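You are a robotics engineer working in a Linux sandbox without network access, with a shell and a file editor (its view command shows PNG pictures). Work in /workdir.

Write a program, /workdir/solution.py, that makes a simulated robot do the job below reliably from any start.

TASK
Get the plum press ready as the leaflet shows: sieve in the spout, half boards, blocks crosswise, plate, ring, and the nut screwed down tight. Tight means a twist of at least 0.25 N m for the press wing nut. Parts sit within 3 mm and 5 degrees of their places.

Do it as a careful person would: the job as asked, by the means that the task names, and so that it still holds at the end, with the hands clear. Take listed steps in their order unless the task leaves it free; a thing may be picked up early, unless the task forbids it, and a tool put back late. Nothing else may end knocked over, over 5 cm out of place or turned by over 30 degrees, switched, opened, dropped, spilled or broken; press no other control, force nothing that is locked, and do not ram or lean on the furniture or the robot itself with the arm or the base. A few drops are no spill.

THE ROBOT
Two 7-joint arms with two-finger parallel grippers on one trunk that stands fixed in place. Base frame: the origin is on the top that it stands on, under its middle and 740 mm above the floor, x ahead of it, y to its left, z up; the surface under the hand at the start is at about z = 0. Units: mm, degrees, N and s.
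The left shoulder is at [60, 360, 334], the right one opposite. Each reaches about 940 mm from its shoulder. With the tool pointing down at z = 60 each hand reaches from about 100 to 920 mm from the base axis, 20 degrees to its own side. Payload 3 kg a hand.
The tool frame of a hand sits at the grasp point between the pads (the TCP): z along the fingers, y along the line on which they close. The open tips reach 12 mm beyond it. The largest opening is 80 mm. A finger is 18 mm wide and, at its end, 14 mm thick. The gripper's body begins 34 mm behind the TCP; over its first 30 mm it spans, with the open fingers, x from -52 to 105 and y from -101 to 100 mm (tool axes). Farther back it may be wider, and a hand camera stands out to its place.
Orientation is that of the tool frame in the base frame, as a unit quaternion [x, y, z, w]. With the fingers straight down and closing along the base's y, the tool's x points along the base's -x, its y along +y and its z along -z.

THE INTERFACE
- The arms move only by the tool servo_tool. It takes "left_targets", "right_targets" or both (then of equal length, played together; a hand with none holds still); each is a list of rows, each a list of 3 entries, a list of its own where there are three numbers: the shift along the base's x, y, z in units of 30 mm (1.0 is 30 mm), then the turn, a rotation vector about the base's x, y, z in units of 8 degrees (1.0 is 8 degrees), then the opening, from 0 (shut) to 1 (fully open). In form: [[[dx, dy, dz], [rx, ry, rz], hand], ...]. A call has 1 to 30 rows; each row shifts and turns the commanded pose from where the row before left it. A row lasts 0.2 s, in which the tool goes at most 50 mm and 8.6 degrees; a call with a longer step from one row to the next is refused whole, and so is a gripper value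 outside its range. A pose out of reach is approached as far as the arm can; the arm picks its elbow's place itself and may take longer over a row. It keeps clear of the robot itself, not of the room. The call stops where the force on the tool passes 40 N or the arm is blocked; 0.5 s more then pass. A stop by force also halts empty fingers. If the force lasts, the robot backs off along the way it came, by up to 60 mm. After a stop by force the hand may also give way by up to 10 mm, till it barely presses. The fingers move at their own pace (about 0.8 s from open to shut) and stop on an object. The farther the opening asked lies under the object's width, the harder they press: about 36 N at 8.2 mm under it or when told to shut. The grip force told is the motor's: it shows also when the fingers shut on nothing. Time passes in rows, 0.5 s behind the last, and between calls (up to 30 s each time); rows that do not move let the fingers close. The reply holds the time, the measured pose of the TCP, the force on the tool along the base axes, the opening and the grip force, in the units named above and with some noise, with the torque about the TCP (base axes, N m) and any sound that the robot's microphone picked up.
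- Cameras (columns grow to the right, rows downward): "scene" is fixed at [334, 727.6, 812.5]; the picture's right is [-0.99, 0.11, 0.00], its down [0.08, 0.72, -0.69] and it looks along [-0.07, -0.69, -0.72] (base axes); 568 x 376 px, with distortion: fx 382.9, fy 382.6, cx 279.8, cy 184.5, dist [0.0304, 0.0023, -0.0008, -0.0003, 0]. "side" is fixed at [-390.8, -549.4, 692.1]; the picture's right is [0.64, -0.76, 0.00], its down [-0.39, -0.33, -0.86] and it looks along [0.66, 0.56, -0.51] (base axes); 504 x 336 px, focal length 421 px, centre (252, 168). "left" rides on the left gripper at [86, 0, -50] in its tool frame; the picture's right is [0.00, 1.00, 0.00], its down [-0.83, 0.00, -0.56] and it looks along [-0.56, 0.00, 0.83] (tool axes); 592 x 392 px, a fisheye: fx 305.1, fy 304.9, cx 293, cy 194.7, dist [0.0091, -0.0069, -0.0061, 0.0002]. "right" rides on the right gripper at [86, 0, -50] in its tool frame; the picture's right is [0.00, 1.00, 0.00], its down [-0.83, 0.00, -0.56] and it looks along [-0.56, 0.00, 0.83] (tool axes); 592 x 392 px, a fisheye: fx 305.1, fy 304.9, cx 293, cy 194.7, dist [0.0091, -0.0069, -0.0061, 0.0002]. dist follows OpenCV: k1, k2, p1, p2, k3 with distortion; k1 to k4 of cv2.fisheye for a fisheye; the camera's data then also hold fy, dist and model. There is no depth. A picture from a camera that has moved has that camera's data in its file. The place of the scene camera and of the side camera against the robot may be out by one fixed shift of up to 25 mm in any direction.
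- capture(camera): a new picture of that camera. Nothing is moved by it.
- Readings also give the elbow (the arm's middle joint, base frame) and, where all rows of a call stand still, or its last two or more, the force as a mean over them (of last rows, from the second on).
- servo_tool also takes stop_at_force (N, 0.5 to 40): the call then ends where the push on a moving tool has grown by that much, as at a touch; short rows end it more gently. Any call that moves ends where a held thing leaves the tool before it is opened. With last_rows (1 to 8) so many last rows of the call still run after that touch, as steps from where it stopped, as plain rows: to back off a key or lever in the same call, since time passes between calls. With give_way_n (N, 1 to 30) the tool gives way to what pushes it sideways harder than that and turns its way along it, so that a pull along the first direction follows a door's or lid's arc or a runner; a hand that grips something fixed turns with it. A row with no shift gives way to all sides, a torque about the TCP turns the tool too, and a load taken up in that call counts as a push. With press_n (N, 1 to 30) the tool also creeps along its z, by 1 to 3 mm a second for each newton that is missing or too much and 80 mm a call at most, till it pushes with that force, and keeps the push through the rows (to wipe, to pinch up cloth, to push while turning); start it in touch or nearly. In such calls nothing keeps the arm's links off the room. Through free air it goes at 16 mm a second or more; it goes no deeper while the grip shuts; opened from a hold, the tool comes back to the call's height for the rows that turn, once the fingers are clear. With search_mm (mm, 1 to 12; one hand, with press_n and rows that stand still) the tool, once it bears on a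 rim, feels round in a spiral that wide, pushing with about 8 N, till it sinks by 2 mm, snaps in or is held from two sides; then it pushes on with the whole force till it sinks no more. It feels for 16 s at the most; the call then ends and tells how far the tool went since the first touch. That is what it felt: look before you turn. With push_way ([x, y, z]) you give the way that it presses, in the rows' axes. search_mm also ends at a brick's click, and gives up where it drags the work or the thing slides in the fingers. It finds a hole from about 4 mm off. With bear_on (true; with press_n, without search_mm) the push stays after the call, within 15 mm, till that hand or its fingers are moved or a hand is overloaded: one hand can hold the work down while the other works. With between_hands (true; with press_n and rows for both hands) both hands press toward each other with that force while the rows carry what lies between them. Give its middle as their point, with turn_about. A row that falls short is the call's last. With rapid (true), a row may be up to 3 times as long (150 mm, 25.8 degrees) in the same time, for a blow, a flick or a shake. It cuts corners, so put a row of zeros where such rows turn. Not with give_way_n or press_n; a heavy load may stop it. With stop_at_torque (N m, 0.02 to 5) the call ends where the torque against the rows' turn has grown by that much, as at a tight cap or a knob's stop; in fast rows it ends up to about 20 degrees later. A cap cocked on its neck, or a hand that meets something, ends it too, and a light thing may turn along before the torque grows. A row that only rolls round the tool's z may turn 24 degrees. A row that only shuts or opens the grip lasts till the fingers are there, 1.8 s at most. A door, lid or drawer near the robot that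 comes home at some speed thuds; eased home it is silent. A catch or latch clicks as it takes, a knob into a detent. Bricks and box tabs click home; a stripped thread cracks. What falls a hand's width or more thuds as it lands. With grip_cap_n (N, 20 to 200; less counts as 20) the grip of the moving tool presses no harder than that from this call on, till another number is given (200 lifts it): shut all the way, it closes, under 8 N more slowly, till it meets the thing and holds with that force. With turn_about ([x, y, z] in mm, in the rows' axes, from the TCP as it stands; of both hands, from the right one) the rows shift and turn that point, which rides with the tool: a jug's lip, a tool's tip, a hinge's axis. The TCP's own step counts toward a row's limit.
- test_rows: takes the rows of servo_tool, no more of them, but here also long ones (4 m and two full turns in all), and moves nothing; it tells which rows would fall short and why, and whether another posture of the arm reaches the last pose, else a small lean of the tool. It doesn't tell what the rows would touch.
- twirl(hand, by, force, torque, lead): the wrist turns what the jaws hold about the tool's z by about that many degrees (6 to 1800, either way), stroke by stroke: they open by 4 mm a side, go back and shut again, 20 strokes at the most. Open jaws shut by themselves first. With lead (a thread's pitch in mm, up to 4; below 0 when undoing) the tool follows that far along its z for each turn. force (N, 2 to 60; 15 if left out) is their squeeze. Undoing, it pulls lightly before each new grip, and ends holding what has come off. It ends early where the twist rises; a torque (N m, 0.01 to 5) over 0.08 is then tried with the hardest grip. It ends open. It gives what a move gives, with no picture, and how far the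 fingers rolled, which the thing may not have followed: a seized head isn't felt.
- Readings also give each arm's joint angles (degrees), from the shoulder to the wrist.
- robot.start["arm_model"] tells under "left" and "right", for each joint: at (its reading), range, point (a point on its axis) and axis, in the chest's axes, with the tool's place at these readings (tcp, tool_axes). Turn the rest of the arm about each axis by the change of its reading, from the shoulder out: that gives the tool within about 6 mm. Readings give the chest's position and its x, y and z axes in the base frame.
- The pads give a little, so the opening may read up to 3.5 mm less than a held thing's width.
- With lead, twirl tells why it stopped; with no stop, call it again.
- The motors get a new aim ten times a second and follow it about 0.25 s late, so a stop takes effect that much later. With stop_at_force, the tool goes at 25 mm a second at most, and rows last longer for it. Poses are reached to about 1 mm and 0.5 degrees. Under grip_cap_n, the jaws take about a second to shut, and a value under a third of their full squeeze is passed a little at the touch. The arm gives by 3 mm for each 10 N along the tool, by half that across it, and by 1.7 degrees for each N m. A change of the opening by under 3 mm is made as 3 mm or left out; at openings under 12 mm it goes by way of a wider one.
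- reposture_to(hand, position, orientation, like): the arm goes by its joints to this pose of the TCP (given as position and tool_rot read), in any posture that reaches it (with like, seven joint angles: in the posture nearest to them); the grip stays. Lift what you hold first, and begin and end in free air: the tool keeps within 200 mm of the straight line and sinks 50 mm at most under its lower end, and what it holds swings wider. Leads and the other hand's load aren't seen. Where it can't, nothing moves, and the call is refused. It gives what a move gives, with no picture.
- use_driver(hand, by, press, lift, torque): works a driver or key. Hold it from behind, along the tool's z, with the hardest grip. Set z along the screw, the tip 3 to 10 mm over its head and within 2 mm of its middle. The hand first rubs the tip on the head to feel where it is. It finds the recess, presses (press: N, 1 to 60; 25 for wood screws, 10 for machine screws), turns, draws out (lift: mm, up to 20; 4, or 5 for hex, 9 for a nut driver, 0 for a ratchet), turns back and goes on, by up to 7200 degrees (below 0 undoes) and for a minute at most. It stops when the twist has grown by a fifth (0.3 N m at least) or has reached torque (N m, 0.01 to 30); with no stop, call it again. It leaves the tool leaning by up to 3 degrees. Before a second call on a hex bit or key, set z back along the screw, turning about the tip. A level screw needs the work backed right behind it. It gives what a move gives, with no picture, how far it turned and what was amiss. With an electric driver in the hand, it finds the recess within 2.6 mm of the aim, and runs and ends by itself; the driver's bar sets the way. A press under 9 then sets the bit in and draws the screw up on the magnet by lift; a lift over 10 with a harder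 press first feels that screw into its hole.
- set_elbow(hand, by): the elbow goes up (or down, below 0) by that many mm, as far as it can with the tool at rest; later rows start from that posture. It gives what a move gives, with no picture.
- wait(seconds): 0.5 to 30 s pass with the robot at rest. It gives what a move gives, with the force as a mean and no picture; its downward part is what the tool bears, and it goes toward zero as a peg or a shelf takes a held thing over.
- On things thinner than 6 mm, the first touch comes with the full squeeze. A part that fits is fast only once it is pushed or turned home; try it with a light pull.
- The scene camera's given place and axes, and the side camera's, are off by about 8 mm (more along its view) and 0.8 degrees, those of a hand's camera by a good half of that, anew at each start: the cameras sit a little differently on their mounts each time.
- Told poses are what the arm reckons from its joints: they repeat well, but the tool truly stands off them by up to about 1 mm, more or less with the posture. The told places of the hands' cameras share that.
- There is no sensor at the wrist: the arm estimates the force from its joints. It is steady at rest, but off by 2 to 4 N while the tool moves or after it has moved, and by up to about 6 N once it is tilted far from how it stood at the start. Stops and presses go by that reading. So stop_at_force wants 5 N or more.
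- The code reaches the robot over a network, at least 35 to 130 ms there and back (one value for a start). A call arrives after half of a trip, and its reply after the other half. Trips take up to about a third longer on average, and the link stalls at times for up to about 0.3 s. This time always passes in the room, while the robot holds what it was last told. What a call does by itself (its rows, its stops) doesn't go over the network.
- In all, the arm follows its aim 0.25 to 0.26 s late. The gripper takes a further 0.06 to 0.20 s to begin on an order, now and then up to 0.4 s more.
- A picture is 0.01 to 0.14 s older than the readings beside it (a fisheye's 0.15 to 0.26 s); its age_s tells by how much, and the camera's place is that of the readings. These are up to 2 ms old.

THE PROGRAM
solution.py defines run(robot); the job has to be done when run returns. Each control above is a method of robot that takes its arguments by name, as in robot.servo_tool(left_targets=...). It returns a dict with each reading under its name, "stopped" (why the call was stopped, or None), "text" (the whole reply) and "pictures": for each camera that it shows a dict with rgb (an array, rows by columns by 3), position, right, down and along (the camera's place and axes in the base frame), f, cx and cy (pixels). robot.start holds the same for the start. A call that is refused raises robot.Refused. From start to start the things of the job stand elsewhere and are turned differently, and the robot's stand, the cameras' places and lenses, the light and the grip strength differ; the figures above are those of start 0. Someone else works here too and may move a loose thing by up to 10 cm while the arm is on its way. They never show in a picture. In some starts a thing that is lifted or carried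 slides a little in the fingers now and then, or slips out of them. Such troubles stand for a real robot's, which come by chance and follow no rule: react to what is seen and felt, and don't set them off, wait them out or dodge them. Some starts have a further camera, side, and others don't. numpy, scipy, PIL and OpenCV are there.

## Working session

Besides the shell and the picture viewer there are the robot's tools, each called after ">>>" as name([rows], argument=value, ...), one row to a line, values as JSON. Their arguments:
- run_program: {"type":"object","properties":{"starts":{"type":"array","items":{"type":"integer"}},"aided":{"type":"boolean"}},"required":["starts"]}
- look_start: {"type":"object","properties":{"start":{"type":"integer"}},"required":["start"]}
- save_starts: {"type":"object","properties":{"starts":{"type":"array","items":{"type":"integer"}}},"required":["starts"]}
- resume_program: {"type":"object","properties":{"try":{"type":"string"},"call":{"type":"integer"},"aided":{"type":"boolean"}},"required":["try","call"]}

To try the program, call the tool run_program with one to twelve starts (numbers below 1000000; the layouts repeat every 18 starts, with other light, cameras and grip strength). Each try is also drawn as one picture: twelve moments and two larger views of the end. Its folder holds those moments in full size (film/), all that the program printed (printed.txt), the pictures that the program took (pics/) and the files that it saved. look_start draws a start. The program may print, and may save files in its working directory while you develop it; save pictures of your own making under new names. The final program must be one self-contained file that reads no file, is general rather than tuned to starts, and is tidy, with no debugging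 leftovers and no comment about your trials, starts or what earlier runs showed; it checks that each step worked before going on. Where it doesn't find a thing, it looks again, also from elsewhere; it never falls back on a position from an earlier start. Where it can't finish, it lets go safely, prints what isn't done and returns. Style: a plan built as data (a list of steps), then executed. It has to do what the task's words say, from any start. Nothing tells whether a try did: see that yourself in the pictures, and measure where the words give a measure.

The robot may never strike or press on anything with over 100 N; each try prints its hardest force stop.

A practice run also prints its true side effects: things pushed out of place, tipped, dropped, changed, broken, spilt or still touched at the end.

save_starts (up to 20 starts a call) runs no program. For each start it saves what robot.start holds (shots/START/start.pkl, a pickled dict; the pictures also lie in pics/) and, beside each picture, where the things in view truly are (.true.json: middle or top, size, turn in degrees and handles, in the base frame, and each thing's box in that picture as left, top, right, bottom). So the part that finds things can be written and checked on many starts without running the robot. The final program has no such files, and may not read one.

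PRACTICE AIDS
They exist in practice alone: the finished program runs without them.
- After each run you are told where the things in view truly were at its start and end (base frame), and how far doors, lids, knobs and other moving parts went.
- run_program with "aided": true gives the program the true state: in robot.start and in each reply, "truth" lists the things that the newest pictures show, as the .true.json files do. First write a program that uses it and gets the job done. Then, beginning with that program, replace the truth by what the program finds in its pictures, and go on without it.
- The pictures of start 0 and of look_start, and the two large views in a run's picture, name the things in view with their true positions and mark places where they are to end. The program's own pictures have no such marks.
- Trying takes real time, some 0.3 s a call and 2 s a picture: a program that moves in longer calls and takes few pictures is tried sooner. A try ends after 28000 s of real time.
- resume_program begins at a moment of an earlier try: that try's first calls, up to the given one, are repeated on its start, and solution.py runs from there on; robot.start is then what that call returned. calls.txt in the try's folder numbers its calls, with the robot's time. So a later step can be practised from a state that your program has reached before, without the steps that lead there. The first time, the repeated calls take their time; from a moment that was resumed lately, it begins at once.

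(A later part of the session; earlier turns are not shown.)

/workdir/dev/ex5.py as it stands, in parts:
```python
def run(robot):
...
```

```bash
cd /workdir/dev; cat dims.py dims2.py mont.py
```

```text
import sys; sys.path.insert(0,'dev')
from cam import Cam, load
from edge import *
from scipy.optimize import least_squares
np.set_printoptions(suppress=True,linewidth=200,precision=2)
def press(d,like=None):
    return Shape([Prism([rect(d['ri'],d['ro'],-d['sw'],d['sw'],90+k*360/22) for k in range(22)],140,d['top'],show='t'),
      Prism([arc(d['ro']-.5)],90,d['plum'],show=''),
      Prism([arc(d['tro'],n=90),arc(d['tri'],n=90)[::-1]],d['tz0'],d['tz1'],show='t'),
      Prism([arc(d['spo'],at=(-d['spx'],0)),arc(d['spi'],at=(-d['spx'],0))[::-1]],d['spz0'],d['spz1'],show='tv'),
      Prism([arc(d['sr'],n=32)],d['plum'],d['sz'],show='v'),
      Prism([arc(d['sr2'],n=16)],d['sz'],d['sz2'],show='t'),
      ],like=like)
def block(d,like=None):
    L,a,b,h,n=52,d['ba'],d['bb'],22,d['bn']
    return Shape([Prism([[(-L,0),(L,0),(L,h),(b,h),(b,n),(a,n),(a,h),(-a,h),(-a,n),(-b,n),(-b,h),(-L,h)]],-12,12,pose(roll=90))],like=like)
def board(d,like=None):
    a=np.degrees(np.arcsin(d['hg']/d['hr'])); b=np.degrees(np.arcsin(d['hg']/d['hn']))
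    return Shape([Prism([np.vstack([arc(d['hr'],a-90,90-a),arc(d['hn'],90-b,b-90,n=7)])],0,d['ht']),
       Prism([rect(d['hx0'],d['hx1'],-d['hl'],d['hl'])],d['ht'],28)],like=like)
def plate(d,like=None):
    return Shape([Prism([arc(45,n=60)],0,d['pt']),Prism([arc(d['ph']),arc(d['pi'],n=20)[::-1]],d['pt'],21)],like=like)
def ring(d,like=None):
    return Shape([Prism([arc(17),arc(d['rr'],n=20)[::-1]],0,9)],like=like)
def sieve(d,like=None):
    return Shape([Prism([arc(22),arc(d['vi'])[::-1]],d['vz'],29),Prism([arc(d['vr'])],0,d['vz'],show='')],like=like)
def nut(d,like=None):
    return Shape([Prism([arc(d['nr']),arc(d['ni'],n=20)[::-1]],0,24),Prism([rect(d['nr']-1.5,29,-d['nw'],d['nw'],90*k) for k in range(4)],d['nz'],d['nz1'])],like=like)
D=dict(ri=64,ro=72,sw=7.3,top=175,plum=164,tro=95,tri=90,tz0=80,tz1=100,spo=25,spi=19.5,spx=117,spz0=65,spz1=100,sr=7,sz=277,sr2=5,sz2=280,
  ba=19,bb=46,bn=18,hg=3,hr=60.5,hn=9,ht=12,hx0=30,hx1=42,hl=17,pt=8,ph=18,pi=8,rr=8,vi=14,vz=17,vr=17,nr=14,ni=7,nw=4.5,nz=8,nz1=23.9)
L4,C4=load('runs/004_start0'); L5,C5=load('runs/005_start0')
V=[('left',c) for c in C4[13:19]+C5[9:20]]+[('right',c) for c in C4[19:]+C5[20:]]
O=[(press,[300,0,0]),(board,[169-30,-170-10,19]),(board,[388-30,-116-9,17]),(block,[140,132,33]),(block,[231,238,0]),(block,[224,303,9]),(block,[288,172,-15]),(block,[354,246,3]),(block,[347,301,3]),
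 (plate,[230,-385,0]),(ring,[248,-282,0]),(sieve,[291,-204,0]),(nut,[515,-136,7])]
if __name__=='__main__':
    from cam import tri
    a=[c for h,c in V]
    ims=[draw(a[i],[(f(D),pose([x[0],x[1],0],x[2])) for f,x in O],1.6) for i in (0,2,7,12)]
    cv2.imwrite('tmp/m0.png',np.vstack([np.hstack(ims[:2]),np.hstack(ims[2:])]))
from dims import *
import pickle
def fingers(w):
    ps=[]
    for s in (0,180):
        ps.append(Prism([[(w/2-1,14),(w/2+16,14),(w/2+16,-7),(w/2+28,-25),(w/2+28,-36),(w/2+9,-36),(w/2+9,-22),(w/2-1,-8)]],-12,12,pose(yaw=90+s,roll=90),show=''))
    ps.append(Prism([rect(-28,28,-104,104)],-100,-33,show='t'))
    return Shape(ps)
FING=fingers(80)
CAMT=np.eye(4); CAMT[:3,:3]=np.array([[0,1,0],[-.8267,0,-.5626],[-.5626,0,.8267]]).T; CAMT[:3,3]=[86,0,-50]
def toolof(c):
    T=np.eye(4); T[:3,:3]=c.R0; T[:3,3]=c.t0; return T@inv(CAMT)
def solve(V,O,D,cal,free,reaches,perview=False):
    F=[features(c.rgb) for h,c in V]; X=[np.array(x,float) for f,x in O]; pv=np.zeros((len(V),6))
    for reach in reaches:
        S={f:f(D) for f,_ in O}; dS={f:{} for f in S}
        for f in S:
            for k in free:
                dP=(f({**D,k:D[k]+.01},S[f]).P-S[f].P)/.01
                if np.abs(dP).max()>0: dS[f][k]=dP
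        n=12+3*len(O)+len(free)+6*len(V); H=np.zeros((n,n)); g=np.zeros(n); stat={}
        Ts=[pose([x[0],x[1],0],x[2]) for x in X]
        for vi,(h,c) in enumerate(V):
            cc=cal[h]+pv[vi]
            for oi,(f,_) in enumerate(O):
                c.set(cc)
                if np.linalg.norm(c.t-Ts[oi][:3,3])>(450 if oi==0 else 330): continue
                k,uv,nn,st=measure(c,F[vi],S[f],Ts[oi],reach,[(FING,toolof(c))]+[(S[O[j][0]],Ts[j]) for j in range(len(O)) if j!=oi and (j==0 or np.linalg.norm(X[j][:2]-X[oi][:2])<120)])
                if len(k)<20: continue
                P=S[f].P[k]; res=lambda W:((c.proj(W)-uv)*nn).sum(1)
                r=res(put(Ts[oi],P)); J={}
                for j in range(3):
                    x=X[oi].copy(); x[j]+=.01; J[12+3*oi+j]=(res(put(pose([x[0],x[1],0],x[2]),P))-r)/.01*(j<2 or f not in (plate,ring,sieve))
                for kk,dP in dS[f].items(): J[12+3*len(O)+free.index(kk)]=(res(put(Ts[oi],P+.01*dP[k]))-r)/.01
                for j in range(6):
                    c.set(cc+np.eye(6)[j]*.01); J[6*(h=='right')+j]=J[12+3*len(O)+len(free)+6*vi+j]=(res(put(Ts[oi],P))-r)/.01
                w=np.clip((st-4)/15,0,1)/(1+(r/(.25*reach))**2)
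                I=list(J); A=np.array([J[i] for i in I]).T
                H[np.ix_(I,I)]+=A.T@(A*w[:,None]); g[I]+=A.T@(w*r)
                stat.setdefault(f.__name__,[]).append(r[st>10])
        pri=np.r_[np.ones(n-6*len(V))*.01,np.tile([10,10,10,400,400,400],len(V))*(1 if perview else 1e5)]
        g[n-6*len(V):]+=pri[n-6*len(V):]*pv.ravel()
        d=-np.linalg.solve(H+np.diag(pri),g)
        cal['left']+=d[:6]; cal['right']+=d[6:12]
        for i in range(len(O)): X[i]+=d[12+3*i:15+3*i]
        for i,k in enumerate(free): D[k]+=d[12+3*len(O)+i]
        pv+=d[n-6*len(V):].reshape(-1,6)
    print(cal,{k:round(float(np.median(np.abs(np.concatenate(v)))),2) for k,v in stat.items()})
    for vi,(h,c) in enumerate(V): c.set(cal[h]+pv[vi])
    return [(f,x) for (f,_),x in zip(O,X)],pv
if __name__=='__main__':
    cal={'left':np.array([-3.,0,0,0,0,0]),'right':np.zeros(6)}
    O,_=solve(V,O,D,cal,[],[8,8,6,6,5,4])
    O,_=solve(V,O,D,cal,list(D),[5,4,4,3,3,3])
    O,pv=solve(V,O,D,cal,list(D),[3,2,2,2,2],True)
    print({k:round(float(v),2) for k,v in D.items()}); print([(f.__name__,np.round(x,1).tolist()) for f,x in O]); print(pv.std(0))
    pickle.dump((D,[x for f,x in O],cal,pv),open('tmp/dims.pkl','wb'))
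import cv2,numpy as np,sys,glob
# usage: mont.py out cols scale crop(x0,y0,x1,y1|-) files...
out,cols,sc,crop=sys.argv[1],int(sys.argv[2]),float(sys.argv[3]),sys.argv[4]
ims=[]
for f in sys.argv[5:]:
    i=cv2.imread(f)
    if crop!='-':
        x0,y0,x1,y1=map(int,crop.split(',')); i=i[y0:y1,x0:x1]
    i=cv2.resize(i,None,fx=sc,fy=sc,interpolation=cv2.INTER_CUBIC)
    if ims and i.shape!=ims[0].shape: i=cv2.resize(i,ims[0].shape[1::-1])
    cv2.putText(i,f.split('/')[-1][:-4],(3,14),0,.5,(0,255,255),1)
    ims.append(i)
while len(ims)%cols: ims.append(ims[0]*0)
cv2.imwrite(out,np.vstack([np.hstack(ims[r:r+cols]) for r in range(0,len(ims),cols)]))
```

>>> run_program(starts=[0,1,2,3,4,5,6,7,8], aided=true)

```text
start 0: the program ran to its end; ended at 40 s after 30 calls; force stops 0; side effects: none; picture: runs/009_start0/film.png
truly, at the start (base frame, mm): half board middle [169.0, -170.0, 14.0], turned -71.0 degrees; half board middle [388.0, -116.0, 14.0], turned -73.0 degrees; notched block middle [140.0, 132.0, 11.0], turned 33.0 degrees; notched block middle [231.0, 238.0, 11.0], turned 0.0 degrees; notched block middle [224.0, 303.0, 11.0], turned 9.0 degrees; notched block middle [288.0, 172.0, 11.0], turned -15.0 degrees; notched block middle [354.0, 246.0, 11.0], turned 3.0 degrees; notched block middle [347.0, 301.0, 11.0], turned 3.0 degrees; pressure plate middle [230.0, -385.0, 11.0], turned -112.0 degrees; thrust ring middle [248.0, -282.0, 5.0], turned -82.0 degrees; juice sieve middle [291.0, -204.0, 15.0], turned -81.0 degrees; press wing nut middle [515.0, -136.0, 12.0], turned -83.0 degrees; press leaflet middle [569.0, 227.0, 133.0], turned -104.0 degrees
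truly, at the end (base frame, mm): half board middle [169.0, -170.0, 14.0], turned -71.0 degrees; half board middle [388.0, -116.0, 14.0], turned -73.0 degrees; notched block middle [140.0, 132.0, 11.0], turned 33.0 degrees; notched block middle [231.0, 238.0, 11.0], turned 0.0 degrees; notched block middle [224.0, 303.0, 11.0], turned 9.0 degrees; notched block middle [288.0, 172.0, 11.0], turned -15.0 degrees; notched block middle [354.0, 246.0, 11.0], turned 3.0 degrees; notched block middle [347.0, 301.0, 11.0], turned 3.0 degrees; pressure plate middle [230.0, -385.0, 11.0], turned -112.0 degrees; thrust ring middle [248.0, -282.0, 5.0], turned -82.0 degrees; juice sieve middle [291.0, -204.0, 15.0], turned -81.0 degrees; press wing nut middle [515.0, -136.0, 12.0], turned -83.0 degrees; press leaflet middle [569.0, 227.0, 133.0], turned -104.0 degrees; enamel beaker middle [183.0, 0.0, 26.0], turned -90.0 degrees

start 1: the program ran to its end; ended at 42 s after 30 calls; force stops 0; side effects: none; picture: runs/009_start1/film.png
truly, at the start (base frame, mm): half board middle [170.0, 10.0, 14.0], turned -79.0 degrees; half board middle [373.0, -56.0, 14.0], turned -99.0 degrees; notched block middle [169.0, 235.0, 11.0], turned 12.0 degrees; notched block middle [278.0, 324.0, 11.0], turned 33.0 degrees; notched block middle [182.0, 456.0, 11.0], turned -1.0 degrees; notched block middle [411.0, 310.0, 11.0], turned -42.0 degrees; notched block middle [403.0, 391.0, 11.0], turned 7.0 degrees; notched block middle [382.0, 478.0, 11.0], turned 0.0 degrees; pressure plate middle [174.0, -208.0, 11.0], turned -59.0 degrees; thrust ring middle [429.0, -202.0, 5.0], turned -99.0 degrees; juice sieve middle [585.0, -20.0, 15.0], turned -70.0 degrees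; press wing nut middle [459.0, 45.0, 12.0], turned -94.0 degrees; press leaflet middle [590.0, 341.0, 133.0], turned -90.0 degrees
truly, at the end (base frame, mm): half board middle [170.0, 10.0, 14.0], turned -79.0 degrees; half board middle [373.0, -56.0, 14.0], turned -99.0 degrees; notched block middle [169.0, 235.0, 11.0], turned 12.0 degrees; notched block middle [278.0, 324.0, 11.0], turned 33.0 degrees; notched block middle [182.0, 456.0, 11.0], turned -1.0 degrees; notched block middle [411.0, 310.0, 11.0], turned -42.0 degrees; notched block middle [403.0, 391.0, 11.0], turned 7.0 degrees; notched block middle [382.0, 478.0, 11.0], turned 0.0 degrees; pressure plate middle [174.0, -208.0, 11.0], turned -59.0 degrees; thrust ring middle [429.0, -202.0, 5.0], turned -99.0 degrees; juice sieve middle [585.0, -20.0, 15.0], turned -70.0 degrees; press wing nut middle [459.0, 45.0, 12.0], turned -94.0 degrees; press leaflet middle [590.0, 341.0, 133.0], turned -90.0 degrees; enamel beaker middle [233.0, 150.0, 26.0], turned -90.0 degrees

start 2: the program ran to its end; ended at 39 s after 30 calls; force stops 0; side effects: none; picture: runs/009_start2/film.png
truly, at the start (base frame, mm): half board middle [216.0, -247.0, 14.0], turned -80.0 degrees; half board middle [347.0, -150.0, 14.0], turned -103.0 degrees; notched block middle [138.0, 115.0, 11.0], turned 19.0 degrees; notched block middle [162.0, 200.0, 11.0], turned 7.0 degrees; notched block middle [192.0, 292.0, 11.0], turned 41.0 degrees; notched block middle [339.0, 105.0, 11.0], turned 4.0 degrees; notched block middle [332.0, 220.0, 11.0], turned -13.0 degrees; notched block middle [423.0, 291.0, 11.0], turned 4.0 degrees; pressure plate middle [241.0, -381.0, 11.0], turned -84.0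 degrees; thrust ring middle [345.0, -370.0, 5.0], turned -110.0 degrees; juice sieve middle [513.0, -247.0, 15.0], turned -117.0 degrees; press wing nut middle [473.0, -110.0, 12.0], turned -107.0 degrees; press leaflet middle [611.0, 182.0, 133.0], turned -90.0 degrees
truly, at the end (base frame, mm): half board middle [216.0, -247.0, 14.0], turned -80.0 degrees; half board middle [347.0, -150.0, 14.0], turned -103.0 degrees; notched block middle [138.0, 115.0, 11.0], turned 19.0 degrees; notched block middle [162.0, 200.0, 11.0], turned 7.0 degrees; notched block middle [192.0, 292.0, 11.0], turned 41.0 degrees; notched block middle [339.0, 105.0, 11.0], turned 4.0 degrees; notched block middle [332.0, 220.0, 11.0], turned -13.0 degrees; notched block middle [423.0, 291.0, 11.0], turned 4.0 degrees; pressure plate middle [241.0, -381.0, 11.0], turned -84.0 degrees; thrust ring middle [345.0, -370.0, 5.0], turned -110.0 degrees; juice sieve middle [513.0, -247.0, 15.0], turned -117.0 degrees; press wing nut middle [473.0, -110.0, 12.0], turned -107.0 degrees; press leaflet middle [611.0, 182.0, 133.0], turned -90.0 degrees; enamel beaker middle [183.0, 0.0, 26.0], turned -90.0 degrees

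start 3: the program ran to its end; ended at 37 s after 30 calls; force stops 0; side effects: none; picture: runs/009_start3/film.png
truly, at the start (base frame, mm): half board middle [218.0, -268.0, 14.0], turned -60.0 degrees; half board middle [362.0, -184.0, 14.0], turned -113.0 degrees; notched block middle [251.0, 105.0, 11.0], turned -26.0 degrees; notched block middle [219.0, 198.0, 11.0], turned -9.0 degrees; notched block middle [199.0, 273.0, 11.0], turned -1.0 degrees; notched block middle [433.0, 126.0, 11.0], turned -4.0 degrees; notched block middle [346.0, 189.0, 11.0], turned 20.0 degrees; notched block middle [358.0, 293.0, 11.0], turned 24.0 degrees; pressure plate middle [276.0, -448.0, 11.0], turned -113.0 degrees; thrust ring middle [382.0, -362.0, 5.0], turned -63.0 degrees; juice sieve middle [472.0, -276.0, 15.0], turned -125.0 degrees; press wing nut middle [500.0, -180.0, 12.0], turned -101.0 degrees; press leaflet middle [651.0, 182.0, 133.0], turned -74.0 degrees
truly, at the end (base frame, mm): half board middle [218.0, -268.0, 14.0], turned -60.0 degrees; half board middle [362.0, -184.0, 14.0], turned -113.0 degrees; notched block middle [251.0, 105.0, 11.0], turned -26.0 degrees; notched block middle [219.0, 198.0, 11.0], turned -9.0 degrees; notched block middle [199.0, 273.0, 11.0], turned -1.0 degrees; notched block middle [433.0, 126.0, 11.0], turned -4.0 degrees; notched block middle [346.0, 189.0, 11.0], turned 20.0 degrees; notched block middle [358.0, 293.0, 11.0], turned 24.0 degrees; pressure plate middle [276.0, -448.0, 11.0], turned -113.0 degrees; thrust ring middle [382.0, -362.0, 5.0], turned -63.0 degrees; juice sieve middle [472.0, -276.0, 15.0], turned -125.0 degrees; press wing nut middle [500.0, -180.0, 12.0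], turned -101.0 degrees; press leaflet middle [651.0, 182.0, 133.0], turned -74.0 degrees

start 4: the program ran to its end; ended at 38 s after 30 calls; force stops 0; side effects: none; picture: runs/009_start4/film.png
truly, at the start (base frame, mm): half board middle [230.0, -96.0, 14.0], turned -126.0 degrees; half board middle [402.0, -123.0, 14.0], turned -99.0 degrees; notched block middle [271.0, 218.0, 11.0], turned 25.0 degrees; notched block middle [252.0, 302.0, 11.0], turned -4.0 degrees; notched block middle [284.0, 395.0, 11.0], turned -31.0 degrees; notched block middle [497.0, 121.0, 11.0], turned 18.0 degrees; notched block middle [419.0, 213.0, 11.0], turned -7.0 degrees; notched block middle [426.0, 364.0, 11.0], turned 23.0 degrees; pressure plate middle [218.0, -278.0, 11.0], turned -95.0 degrees; thrust ring middle [434.0, -306.0, 5.0], turned -57.0 degrees; juice sieve middle [510.0, -222.0, 15.0], turned -93.0 degrees; press wing nut middle [530.0, -105.0, 12.0], turned -54.0 degrees; press leaflet middle [632.0, 393.0, 133.0], turned -98.0 degrees
truly, at the end (base frame, mm): half board middle [230.0, -96.0, 14.0], turned -126.0 degrees; half board middle [402.0, -123.0, 14.0], turned -99.0 degrees; notched block middle [271.0, 218.0, 11.0], turned 25.0 degrees; notched block middle [252.0, 302.0, 11.0], turned -4.0 degrees; notched block middle [284.0, 395.0, 11.0], turned -31.0 degrees; notched block middle [497.0, 121.0, 11.0], turned 18.0 degrees; notched block middle [419.0, 213.0, 11.0], turned -7.0 degrees; notched block middle [426.0, 364.0, 11.0], turned 23.0 degrees; pressure plate middle [218.0, -278.0, 11.0], turned -95.0 degrees; thrust ring middle [434.0, -306.0, 5.0], turned -57.0 degrees; juice sieve middle [510.0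, -222.0, 15.0], turned -93.0 degrees; press wing nut middle [530.0, -105.0, 12.0], turned -54.0 degrees; press leaflet middle [632.0, 393.0, 133.0], turned -98.0 degrees; enamel beaker middle [233.0, 50.0, 26.0], turned -90.0 degrees

start 5: the program ran to its end; ended at 37 s after 30 calls; force stops 0; side effects: none; picture: runs/009_start5/film.png
truly, at the start (base frame, mm): half board middle [178.0, -127.0, 14.0], turned -89.0 degrees; half board middle [312.0, -180.0, 14.0], turned -87.0 degrees; notched block middle [214.0, 93.0, 11.0], turned -10.0 degrees; notched block middle [203.0, 166.0, 11.0], turned -18.0 degrees; notched block middle [207.0, 259.0, 11.0], turned -22.0 degrees; notched block middle [394.0, 114.0, 11.0], turned 14.0 degrees; notched block middle [355.0, 213.0, 11.0], turned -4.0 degrees; notched block middle [368.0, 322.0, 11.0], turned 18.0 degrees; pressure plate middle [222.0, -374.0, 11.0], turned -109.0 degrees; thrust ring middle [369.0, -309.0, 5.0], turned -72.0 degrees; juice sieve middle [394.0, -200.0, 15.0], turned -103.0 degrees; press wing nut middle [479.0, -135.0, 12.0], turned -89.0 degrees; press leaflet middle [645.0, 360.0, 133.0], turned -104.0 degrees
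truly, at the end (base frame, mm): half board middle [178.0, -127.0, 14.0], turned -89.0 degrees; half board middle [312.0, -180.0, 14.0], turned -87.0 degrees; notched block middle [214.0, 93.0, 11.0], turned -10.0 degrees; notched block middle [203.0, 166.0, 11.0], turned -18.0 degrees; notched block middle [207.0, 259.0, 11.0], turned -22.0 degrees; notched block middle [394.0, 114.0, 11.0], turned 14.0 degrees; notched block middle [355.0, 213.0, 11.0], turned -4.0 degrees; notched block middle [368.0, 322.0, 11.0], turned 18.0 degrees; pressure plate middle [222.0, -374.0, 11.0], turned -109.0 degrees; thrust ring middle [369.0, -309.0, 5.0], turned -72.0 degrees; juice sieve middle [394.0, -200.0, 15.0], turned -103.0 degrees; press wing nut middle [479.0, -135.0, 12.0], turned -89.0 degrees; press leaflet middle [645.0, 360.0, 133.0], turned -104.0 degrees; enamel beaker middle [233.0, 0.0, 26.0], turned -90.0 degrees

start 6: the program ran to its end; ended at 41 s after 30 calls; force stops 0; side effects: none; picture: runs/009_start6/film.png
truly, at the start (base frame, mm): half board middle [216.0, 2.0, 14.0], turned -99.0 degrees; half board middle [336.0, -24.0, 14.0], turned -63.0 degrees; notched block middle [221.0, 306.0, 11.0], turned 10.0 degrees; notched block middle [239.0, 380.0, 11.0], turned -5.0 degrees; notched block middle [281.0, 500.0, 11.0], turned -33.0 degrees; notched block middle [411.0, 325.0, 11.0], turned -23.0 degrees; notched block middle [397.0, 400.0, 11.0], turned -6.0 degrees; notched block middle [410.0, 474.0, 11.0], turned 6.0 degrees; pressure plate middle [131.0, -160.0, 11.0], turned -118.0 degrees; thrust ring middle [258.0, -179.0, 5.0], turned -94.0 degrees; juice sieve middle [330.0, -165.0, 15.0], turned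 -98.0 degrees; press wing nut middle [451.0, -45.0, 12.0], turned -77.0 degrees; press leaflet middle [634.0, 327.0, 133.0], turned -75.0 degrees
truly, at the end (base frame, mm): half board middle [216.0, 2.0, 14.0], turned -99.0 degrees; half board middle [336.0, -24.0, 14.0], turned -63.0 degrees; notched block middle [221.0, 306.0, 11.0], turned 10.0 degrees; notched block middle [239.0, 380.0, 11.0], turned -5.0 degrees; notched block middle [281.0, 500.0, 11.0], turned -33.0 degrees; notched block middle [411.0, 325.0, 11.0], turned -23.0 degrees; notched block middle [397.0, 400.0, 11.0], turned -6.0 degrees; notched block middle [410.0, 474.0, 11.0], turned 6.0 degrees; pressure plate middle [131.0, -160.0, 11.0], turned -118.0 degrees; thrust ring middle [258.0, -179.0, 5.0], turned -94.0 degrees; juice sieve middle [330.0, -165.0, 15.0], turned -98.0 degrees; press wing nut middle [451.0, -45.0, 12.0], turned -77.0 degrees; press leaflet middle [634.0, 327.0, 133.0], turned -75.0 degrees; enamel beaker middle [233.0, 150.0, 26.0], turned -90.0 degrees

start 7: the program ran to its end; ended at 42 s after 30 calls; force stops 0; side effects: none; picture: runs/009_start7/film.png
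truly, at the start (base frame, mm): half board middle [145.0, 31.0, 14.0], turned -58.0 degrees; half board middle [445.0, 11.0, 14.0], turned -98.0 degrees; notched block middle [187.0, 254.0, 11.0], turned 31.0 degrees; notched block middle [279.0, 337.0, 11.0], turned -15.0 degrees; notched block middle [221.0, 398.0, 11.0], turned -1.0 degrees; notched block middle [409.0, 285.0, 11.0], turned -18.0 degrees; notched block middle [384.0, 398.0, 11.0], turned 4.0 degrees; notched block middle [381.0, 483.0, 11.0], turned 19.0 degrees; pressure plate middle [143.0, -163.0, 11.0], turned -78.0 degrees; thrust ring middle [292.0, -139.0, 5.0], turned -108.0 degrees; juice sieve middle [442.0, -154.0, 15.0], turned -89.0 degrees; press wing nut middle [561.0, 98.0, 12.0], turned -94.0 degrees; press leaflet middle [650.0, 465.0, 133.0], turned -102.0 degrees
truly, at the end (base frame, mm): half board middle [145.0, 31.0, 14.0], turned -58.0 degrees; half board middle [445.0, 11.0, 14.0], turned -98.0 degrees; notched block middle [187.0, 254.0, 11.0], turned 31.0 degrees; notched block middle [279.0, 337.0, 11.0], turned -15.0 degrees; notched block middle [221.0, 398.0, 11.0], turned -1.0 degrees; notched block middle [409.0, 285.0, 11.0], turned -18.0 degrees; notched block middle [384.0, 398.0, 11.0], turned 4.0 degrees; notched block middle [381.0, 483.0, 11.0], turned 19.0 degrees; pressure plate middle [143.0, -163.0, 11.0], turned -78.0 degrees; thrust ring middle [292.0, -139.0, 5.0], turned -108.0 degrees; juice sieve middle [442.0, -154.0, 15.0], turned -89.0 degrees; press wing nut middle [561.0, 98.0, 12.0], turned -94.0 degrees; press leaflet middle [650.0, 465.0, 133.0], turned -102.0 degrees; enamel beaker middle [233.0, 150.0, 26.0], turned -90.0 degrees

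start 8: the program ran to its end; ended at 38 s after 30 calls; force stops 0; side effects: none; picture: runs/009_start8/film.png
truly, at the start (base frame, mm): half board middle [198.0, -227.0, 14.0], turned -98.0 degrees; half board middle [304.0, -229.0, 14.0], turned -117.0 degrees; notched block middle [219.0, 60.0, 11.0], turned -26.0 degrees; notched block middle [172.0, 184.0, 11.0], turned -11.0 degrees; notched block middle [269.0, 278.0, 11.0], turned -19.0 degrees; notched block middle [404.0, 76.0, 11.0], turned 24.0 degrees; notched block middle [318.0, 173.0, 11.0], turned 14.0 degrees; notched block middle [421.0, 274.0, 11.0], turned 4.0 degrees; pressure plate middle [231.0, -380.0, 11.0], turned -80.0 degrees; thrust ring middle [414.0, -246.0, 5.0], turned -99.0 degrees; juice sieve middle [551.0, -332.0, 15.0], turned -79.0 degrees; press wing nut middle [495.0, -246.0, 12.0], turned -91.0 degrees; press leaflet middle [618.0, 265.0, 133.0], turned -81.0 degrees
truly, at the end (base frame, mm): half board middle [198.0, -227.0, 14.0], turned -98.0 degrees; half board middle [304.0, -229.0, 14.0], turned -117.0 degrees; notched block middle [219.0, 60.0, 11.0], turned -26.0 degrees; notched block middle [172.0, 184.0, 11.0], turned -11.0 degrees; notched block middle [269.0, 278.0, 11.0], turned -19.0 degrees; notched block middle [404.0, 76.0, 11.0], turned 24.0 degrees; notched block middle [318.0, 173.0, 11.0], turned 14.0 degrees; notched block middle [421.0, 274.0, 11.0], turned 4.0 degrees; pressure plate middle [231.0, -380.0, 11.0], turned -80.0 degrees; thrust ring middle [414.0, -246.0, 5.0], turned -99.0 degrees; juice sieve middle [551.0, -332.0, 15.0], turned -79.0 degrees; press wing nut middle [495.0, -246.0, 12.0], turned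 -91.0 degrees; press leaflet middle [618.0, 265.0, 133.0], turned -81.0 degrees; enamel beaker middle [233.0, -50.0, 26.0], turned -90.0 degrees
```

>>> run_program(starts=[9,10,11,12,13,14,15,16,17], aided=true)

```text
start 9: the program ran to its end; ended at 35 s after 30 calls; force stops 0; side effects: none; picture: runs/010_start9/film.png
truly, at the start (base frame, mm): half board middle [127.0, -208.0, 14.0], turned -118.0 degrees; half board middle [247.0, -169.0, 14.0], turned -84.0 degrees; notched block middle [235.0, 113.0, 11.0], turned -9.0 degrees; notched block middle [194.0, 203.0, 11.0], turned 1.0 degrees; notched block middle [249.0, 260.0, 11.0], turned 18.0 degrees; notched block middle [360.0, 116.0, 11.0], turned 15.0 degrees; notched block middle [372.0, 192.0, 11.0], turned -12.0 degrees; notched block middle [395.0, 279.0, 11.0], turned -25.0 degrees; pressure plate middle [274.0, -439.0, 11.0], turned -87.0 degrees; thrust ring middle [455.0, -270.0, 5.0], turned -125.0 degrees; juice sieve middle [343.0, -206.0, 15.0], turned -102.0 degrees; press wing nut middle [558.0, -172.0, 12.0], turned -86.0 degrees; press leaflet middle [640.0, 271.0, 133.0], turned -71.0 degrees
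truly, at the end (base frame, mm): half board middle [127.0, -208.0, 14.0], turned -118.0 degrees; half board middle [247.0, -169.0, 14.0], turned -84.0 degrees; notched block middle [235.0, 113.0, 11.0], turned -9.0 degrees; notched block middle [194.0, 203.0, 11.0], turned 1.0 degrees; notched block middle [249.0, 260.0, 11.0], turned 18.0 degrees; notched block middle [360.0, 116.0, 11.0], turned 15.0 degrees; notched block middle [372.0, 192.0, 11.0], turned -12.0 degrees; notched block middle [395.0, 279.0, 11.0], turned -25.0 degrees; pressure plate middle [274.0, -439.0, 11.0], turned -87.0 degrees; thrust ring middle [455.0, -270.0, 5.0], turned -125.0 degrees; juice sieve middle [343.0, -206.0, 15.0], turned -102.0 degrees; press wing nut middle [558.0, -172.0, 12.0], turned -86.0 degrees; press leaflet middle [640.0, 271.0, 133.0], turned -71.0 degrees; enamel beaker middle [233.0, -50.0, 26.0], turned -90.0 degrees

start 10: the program ran to its end; ended at 37 s after 30 calls; force stops 0; side effects: none; picture: runs/010_start10/film.png
truly, at the start (base frame, mm): half board middle [183.0, -148.0, 14.0], turned -87.0 degrees; half board middle [276.0, -159.0, 14.0], turned -73.0 degrees; notched block middle [234.0, 144.0, 11.0], turned -6.0 degrees; notched block middle [243.0, 210.0, 11.0], turned -8.0 degrees; notched block middle [283.0, 342.0, 11.0], turned 15.0 degrees; notched block middle [421.0, 171.0, 11.0], turned 9.0 degrees; notched block middle [404.0, 237.0, 11.0], turned 2.0 degrees; notched block middle [414.0, 291.0, 11.0], turned 9.0 degrees; pressure plate middle [218.0, -333.0, 11.0], turned -102.0 degrees; thrust ring middle [396.0, -353.0, 5.0], turned -70.0 degrees; juice sieve middle [440.0, -207.0, 15.0], turned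 -81.0 degrees; press wing nut middle [563.0, -72.0, 12.0], turned -90.0 degrees; press leaflet middle [607.0, 331.0, 133.0], turned -96.0 degrees
truly, at the end (base frame, mm): half board middle [183.0, -148.0, 14.0], turned -87.0 degrees; half board middle [276.0, -159.0, 14.0], turned -73.0 degrees; notched block middle [234.0, 144.0, 11.0], turned -6.0 degrees; notched block middle [243.0, 210.0, 11.0], turned -8.0 degrees; notched block middle [283.0, 342.0, 11.0], turned 15.0 degrees; notched block middle [421.0, 171.0, 11.0], turned 9.0 degrees; notched block middle [404.0, 237.0, 11.0], turned 2.0 degrees; notched block middle [414.0, 291.0, 11.0], turned 9.0 degrees; pressure plate middle [218.0, -333.0, 11.0], turned -102.0 degrees; thrust ring middle [396.0, -353.0, 5.0], turned -70.0 degrees; juice sieve middle [440.0, -207.0, 15.0], turned -81.0 degrees; press wing nut middle [563.0, -72.0, 12.0], turned -90.0 degrees; press leaflet middle [607.0, 331.0, 133.0], turned -96.0 degrees; enamel beaker middle [233.0, 0.0, 26.0], turned -90.0 degrees

start 11: the program ran to its end; ended at 38 s after 30 calls; force stops 0; side effects: none; picture: runs/010_start11/film.png
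truly, at the start (base frame, mm): half board middle [178.0, -275.0, 14.0], turned -87.0 degrees; half board middle [455.0, -330.0, 14.0], turned -98.0 degrees; notched block middle [376.0, -27.0, 11.0], turned 10.0 degrees; notched block middle [212.0, 62.0, 11.0], turned 9.0 degrees; notched block middle [147.0, 118.0, 11.0], turned -4.0 degrees; notched block middle [404.0, 31.0, 11.0], turned -3.0 degrees; notched block middle [282.0, 113.0, 11.0], turned 2.0 degrees; notched block middle [295.0, 198.0, 11.0], turned 36.0 degrees; pressure plate middle [162.0, -485.0, 11.0], turned -74.0 degrees; thrust ring middle [318.0, -483.0, 5.0], turned -114.0 degrees; juice sieve middle [370.0, -392.0, 15.0], turned -75.0 degrees; press wing nut middle [573.0, -261.0, 12.0], turned -69.0 degrees; press leaflet middle [623.0, 27.0, 133.0], turned -90.0 degrees; enamel beaker middle [233.0, -150.0, 26.0], turned -90.0 degrees
truly, at the end (base frame, mm): half board middle [178.0, -275.0, 14.0], turned -87.0 degrees; half board middle [455.0, -330.0, 14.0], turned -98.0 degrees; notched block middle [376.0, -27.0, 11.0], turned 10.0 degrees; notched block middle [212.0, 62.0, 11.0], turned 9.0 degrees; notched block middle [147.0, 118.0, 11.0], turned -4.0 degrees; notched block middle [404.0, 31.0, 11.0], turned -3.0 degrees; notched block middle [282.0, 113.0, 11.0], turned 2.0 degrees; notched block middle [295.0, 198.0, 11.0], turned 36.0 degrees; pressure plate middle [162.0, -485.0, 11.0], turned -74.0 degrees; thrust ring middle [318.0, -483.0, 5.0], turned -114.0 degrees; juice sieve middle [370.0, -392.0, 15.0], turned -75.0 degrees; press wing nut middle [573.0, -261.0, 12.0], turned -69.0 degrees; press leaflet middle [623.0, 27.0, 133.0], turned -90.0 degrees

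start 12: the program ran to its end; ended at 37 s after 30 calls; force stops 0; side effects: none; picture: runs/010_start12/film.png
truly, at the start (base frame, mm): half board middle [176.0, -260.0, 14.0], turned -85.0 degrees; half board middle [296.0, -268.0, 14.0], turned -121.0 degrees; notched block middle [218.0, 69.0, 11.0], turned -14.0 degrees; notched block middle [196.0, 160.0, 11.0], turned 16.0 degrees; notched block middle [225.0, 279.0, 11.0], turned -11.0 degrees; notched block middle [467.0, 124.0, 11.0], turned -11.0 degrees; notched block middle [344.0, 96.0, 11.0], turned -31.0 degrees; notched block middle [437.0, 267.0, 11.0], turned 40.0 degrees; pressure plate middle [283.0, -444.0, 11.0], turned -89.0 degrees; thrust ring middle [479.0, -395.0, 5.0], turned -89.0 degrees; juice sieve middle [480.0, -338.0, 15.0], turned -98.0 degrees; press wing nut middle [448.0, -236.0, 12.0], turned -71.0 degrees
truly, at the end (base frame, mm): half board middle [176.0, -260.0, 14.0], turned -85.0 degrees; half board middle [296.0, -268.0, 14.0], turned -121.0 degrees; notched block middle [218.0, 69.0, 11.0], turned -14.0 degrees; notched block middle [196.0, 160.0, 11.0], turned 16.0 degrees; notched block middle [225.0, 279.0, 11.0], turned -11.0 degrees; notched block middle [467.0, 124.0, 11.0], turned -11.0 degrees; notched block middle [344.0, 96.0, 11.0], turned -31.0 degrees; notched block middle [437.0, 267.0, 11.0], turned 40.0 degrees; pressure plate middle [283.0, -444.0, 11.0], turned -89.0 degrees; thrust ring middle [479.0, -395.0, 5.0], turned -89.0 degrees; juice sieve middle [480.0, -338.0, 15.0], turned -98.0 degrees; press wing nut middle [448.0, -236.0, 12.0], turned -71.0 degrees; press leaflet middle [668.0, 150.0, 133.0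], turned -81.0 degrees; enamel beaker middle [233.0, -50.0, 26.0], turned -90.0 degrees

start 13: the program ran to its end; ended at 38 s after 30 calls; force stops 0; side effects: none; picture: runs/010_start13/film.png
truly, at the start (base frame, mm): half board middle [212.0, -234.0, 14.0], turned -89.0 degrees; half board middle [359.0, -216.0, 14.0], turned -65.0 degrees; notched block middle [255.0, 56.0, 11.0], turned 39.0 degrees; notched block middle [249.0, 146.0, 11.0], turned 10.0 degrees; notched block middle [175.0, 232.0, 11.0], turned -19.0 degrees; notched block middle [401.0, 109.0, 11.0], turned -3.0 degrees; notched block middle [395.0, 192.0, 11.0], turned 7.0 degrees; notched block middle [312.0, 289.0, 11.0], turned -17.0 degrees; pressure plate middle [281.0, -403.0, 11.0], turned -114.0 degrees; thrust ring middle [404.0, -398.0, 5.0], turned -64.0 degrees; juice sieve middle [518.0, -338.0, 15.0], turned -108.0 degrees; press wing nut middle [484.0, -232.0, 12.0], turned -67.0 degrees; press leaflet middle [595.0, 218.0, 133.0], turned -94.0 degrees
truly, at the end (base frame, mm): half board middle [212.0, -234.0, 14.0], turned -89.0 degrees; half board middle [359.0, -216.0, 14.0], turned -65.0 degrees; notched block middle [255.0, 56.0, 11.0], turned 39.0 degrees; notched block middle [249.0, 146.0, 11.0], turned 10.0 degrees; notched block middle [175.0, 232.0, 11.0], turned -19.0 degrees; notched block middle [401.0, 109.0, 11.0], turned -3.0 degrees; notched block middle [395.0, 192.0, 11.0], turned 7.0 degrees; notched block middle [312.0, 289.0, 11.0], turned -17.0 degrees; pressure plate middle [281.0, -403.0, 11.0], turned -114.0 degrees; thrust ring middle [404.0, -398.0, 5.0], turned -64.0 degrees; juice sieve middle [518.0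, -338.0, 15.0], turned -108.0 degrees; press wing nut middle [484.0, -232.0, 12.0], turned -67.0 degrees; press leaflet middle [595.0, 218.0, 133.0], turned -94.0 degrees

start 14: the program ran to its end; ended at 42 s after 30 calls; force stops 0; side effects: none; picture: runs/010_start14/film.png
truly, at the start (base frame, mm): half board middle [248.0, -25.0, 14.0], turned -122.0 degrees; half board middle [357.0, -64.0, 14.0], turned -87.0 degrees; notched block middle [193.0, 248.0, 11.0], turned -29.0 degrees; notched block middle [277.0, 339.0, 11.0], turned -23.0 degrees; notched block middle [217.0, 416.0, 11.0], turned 0.0 degrees; notched block middle [472.0, 205.0, 11.0], turned 25.0 degrees; notched block middle [464.0, 318.0, 11.0], turned -13.0 degrees; notched block middle [377.0, 441.0, 11.0], turned -21.0 degrees; pressure plate middle [159.0, -155.0, 11.0], turned -90.0 degrees; thrust ring middle [288.0, -167.0, 5.0], turned -75.0 degrees; juice sieve middle [463.0, -26.0, 15.0], turned -79.0 degrees; press wing nut middle [471.0, 56.0, 12.0], turned -73.0 degrees; press leaflet middle [666.0, 415.0, 133.0], turned -93.0 degrees
truly, at the end (base frame, mm): half board middle [248.0, -25.0, 14.0], turned -122.0 degrees; half board middle [357.0, -64.0, 14.0], turned -87.0 degrees; notched block middle [193.0, 248.0, 11.0], turned -29.0 degrees; notched block middle [277.0, 339.0, 11.0], turned -23.0 degrees; notched block middle [217.0, 416.0, 11.0], turned 0.0 degrees; notched block middle [472.0, 205.0, 11.0], turned 25.0 degrees; notched block middle [464.0, 318.0, 11.0], turned -13.0 degrees; notched block middle [377.0, 441.0, 11.0], turned -21.0 degrees; pressure plate middle [159.0, -155.0, 11.0], turned -90.0 degrees; thrust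 ring middle [288.0, -167.0, 5.0], turned -75.0 degrees; juice sieve middle [463.0, -26.0, 15.0], turned -79.0 degrees; press wing nut middle [471.0, 56.0, 12.0], turned -73.0 degrees; press leaflet middle [666.0, 415.0, 133.0], turned -93.0 degrees; enamel beaker middle [233.0, 150.0, 26.0], turned -90.0 degrees

start 15: the program ran to its end; ended at 36 s after 30 calls; force stops 0; side effects: none; picture: runs/010_start15/film.png
truly, at the start (base frame, mm): half board middle [198.0, -139.0, 14.0], turned -74.0 degrees; half board middle [320.0, -212.0, 14.0], turned -86.0 degrees; notched block middle [187.0, 139.0, 11.0], turned -17.0 degrees; notched block middle [134.0, 221.0, 11.0], turned 25.0 degrees; notched block middle [276.0, 350.0, 11.0], turned 4.0 degrees; notched block middle [319.0, 138.0, 11.0], turned 22.0 degrees; notched block middle [344.0, 235.0, 11.0], turned 0.0 degrees; notched block middle [317.0, 287.0, 11.0], turned -9.0 degrees; pressure plate middle [207.0, -364.0, 11.0], turned -109.0 degrees; thrust ring middle [353.0, -346.0, 5.0], turned -120.0 degrees; juice sieve middle [473.0, -264.0, 15.0], turned -114.0 degrees; press wing nut middle [419.0, -171.0, 12.0], turned -73.0 degrees; press leaflet middle [582.0, 350.0, 133.0], turned -72.0 degrees
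truly, at the end (base frame, mm): half board middle [198.0, -139.0, 14.0], turned -74.0 degrees; half board middle [320.0, -212.0, 14.0], turned -86.0 degrees; notched block middle [187.0, 139.0, 11.0], turned -17.0 degrees; notched block middle [134.0, 221.0, 11.0], turned 25.0 degrees; notched block middle [276.0, 350.0, 11.0], turned 4.0 degrees; notched block middle [319.0, 138.0, 11.0], turned 22.0 degrees; notched block middle [344.0, 235.0, 11.0], turned 0.0 degrees; notched block middle [317.0, 287.0, 11.0], turned -9.0 degrees; pressure plate middle [207.0, -364.0, 11.0], turned -109.0 degrees; thrust ring middle [353.0, -346.0, 5.0], turned -120.0 degrees; juice sieve middle [473.0, -264.0, 15.0], turned -114.0 degrees; press wing nut middle [419.0, -171.0, 12.0], turned -73.0 degrees; press leaflet middle [582.0, 350.0, 133.0], turned -72.0 degrees; enamel beaker middle [183.0, 0.0, 26.0], turned -90.0 degrees

start 16: the program ran to its end; ended at 39 s after 30 calls; force stops 0; side effects: none; picture: runs/010_start16/film.png
truly, at the start (base frame, mm): half board middle [66.0, -140.0, 14.0], turned -121.0 degrees; half board middle [441.0, -74.0, 14.0], turned -54.0 degrees; notched block middle [165.0, 85.0, 11.0], turned 0.0 degrees; notched block middle [104.0, 132.0, 11.0], turned 0.0 degrees; notched block middle [154.0, 222.0, 11.0], turned 9.0 degrees; notched block middle [402.0, 176.0, 11.0], turned 3.0 degrees; notched block middle [371.0, 238.0, 11.0], turned 4.0 degrees; notched block middle [308.0, 350.0, 11.0], turned -18.0 degrees; pressure plate middle [206.0, -366.0, 11.0], turned -125.0 degrees; thrust ring middle [259.0, -238.0, 5.0], turned -111.0 degrees; juice sieve middle [417.0, -324.0, 15.0], turned -55.0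 degrees; press wing nut middle [441.0, -193.0, 12.0], turned -84.0 degrees; press leaflet middle [623.0, 368.0, 133.0], turned -88.0 degrees
truly, at the end (base frame, mm): half board middle [66.0, -140.0, 14.0], turned -121.0 degrees; half board middle [441.0, -74.0, 14.0], turned -54.0 degrees; notched block middle [165.0, 85.0, 11.0], turned 0.0 degrees; notched block middle [104.0, 132.0, 11.0], turned 0.0 degrees; notched block middle [154.0, 222.0, 11.0], turned 9.0 degrees; notched block middle [402.0, 176.0, 11.0], turned 3.0 degrees; notched block middle [371.0, 238.0, 11.0], turned 4.0 degrees; notched block middle [308.0, 350.0, 11.0], turned -18.0 degrees; pressure plate middle [206.0, -366.0, 11.0], turned -125.0 degrees; thrust ring middle [259.0, -238.0, 5.0], turned -111.0 degrees; juice sieve middle [417.0, -324.0, 15.0], turned -55.0 degrees; press wing nut middle [441.0, -193.0, 12.0], turned -84.0 degrees; press leaflet middle [623.0, 368.0, 133.0], turned -88.0 degrees; enamel beaker middle [183.0, 0.0, 26.0], turned -90.0 degrees

start 17: the program ran to its end; ended at 37 s after 30 calls; force stops 0; side effects: none; picture: runs/010_start17/film.png
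truly, at the start (base frame, mm): half board middle [235.0, -282.0, 14.0], turned -82.0 degrees; half board middle [350.0, -213.0, 14.0], turned -104.0 degrees; notched block middle [254.0, 83.0, 11.0], turned 19.0 degrees; notched block middle [180.0, 171.0, 11.0], turned -22.0 degrees; notched block middle [162.0, 261.0, 11.0], turned 10.0 degrees; notched block middle [407.0, 91.0, 11.0], turned 15.0 degrees; notched block middle [379.0, 173.0, 11.0], turned 30.0 degrees; notched block middle [307.0, 281.0, 11.0], turned -4.0 degrees; pressure plate middle [265.0, -425.0, 11.0], turned -102.0 degrees; thrust ring middle [368.0, -335.0, 5.0], turned -124.0 degrees; juice sieve middle [567.0, -257.0, 15.0], turned -79.0 degrees; press wing nut middle [466.0, -229.0, 12.0], turned -61.0 degrees; press leaflet middle [691.0, 193.0, 133.0], turned -87.0 degrees
truly, at the end (base frame, mm): half board middle [235.0, -282.0, 14.0], turned -82.0 degrees; half board middle [350.0, -213.0, 14.0], turned -104.0 degrees; notched block middle [254.0, 83.0, 11.0], turned 19.0 degrees; notched block middle [180.0, 171.0, 11.0], turned -22.0 degrees; notched block middle [162.0, 261.0, 11.0], turned 10.0 degrees; notched block middle [407.0, 91.0, 11.0], turned 15.0 degrees; notched block middle [379.0, 173.0, 11.0], turned 30.0 degrees; notched block middle [307.0, 281.0, 11.0], turned -4.0 degrees; pressure plate middle [265.0, -425.0, 11.0], turned -102.0 degrees; thrust ring middle [368.0, -335.0, 5.0], turned -124.0 degrees; juice sieve middle [567.0, -257.0, 15.0], turned -79.0 degrees; press wing nut middle [466.0, -229.0, 12.0], turned -61.0 degrees; press leaflet middle [691.0, 193.0, 133.0], turned -87.0 degrees; enamel beaker middle [233.0, -50.0, 26.0], turned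 -90.0 degrees
```

```bash
cd /workdir
ls runs/009_start0 runs/009_start0/pics; python dev/mont.py tmp/m.png 3 1 - $(ls runs/009_start0/pics/*.png | tail -12); 
python - <<'E'
import glob,subprocess
fs=[]
for k in range(18):
    d=glob.glob(f'/workdir/runs/0[01][09]_start{k}')[0]
    p=sorted(glob.glob(d+'/pics/*.png'))[-12:]
    fs+=[p[6],p[11]]
subprocess.run(['python','dev/mont.py','tmp/m2.png','4','0.8','-']+fs[:20])
subprocess.run(['python','dev/mont.py','tmp/m3.png','4','0.8','-']+fs[20:])
E
```

```text
runs/009_start0:
calls.txt
film
film.png
log.pkl
pics
printed.txt
solution.py

runs/009_start0/pics:
000_left.json
000_left.png
000_right.json
000_right.png
000_scene.json
000_scene.png
000_side.json
000_side.png
002_left.json
002_left.png
004_right.json
004_right.png
008_right.json
008_right.png
010_right.json
010_right.png
014_right.json
014_right.png
016_right.json
016_right.png
020_right.json
020_right.png
024_left.json
024_left.png
026_left.json
026_left.png
030_left.json
030_left.png
032_left.json
032_left.png
036_left.json
036_left.png
```

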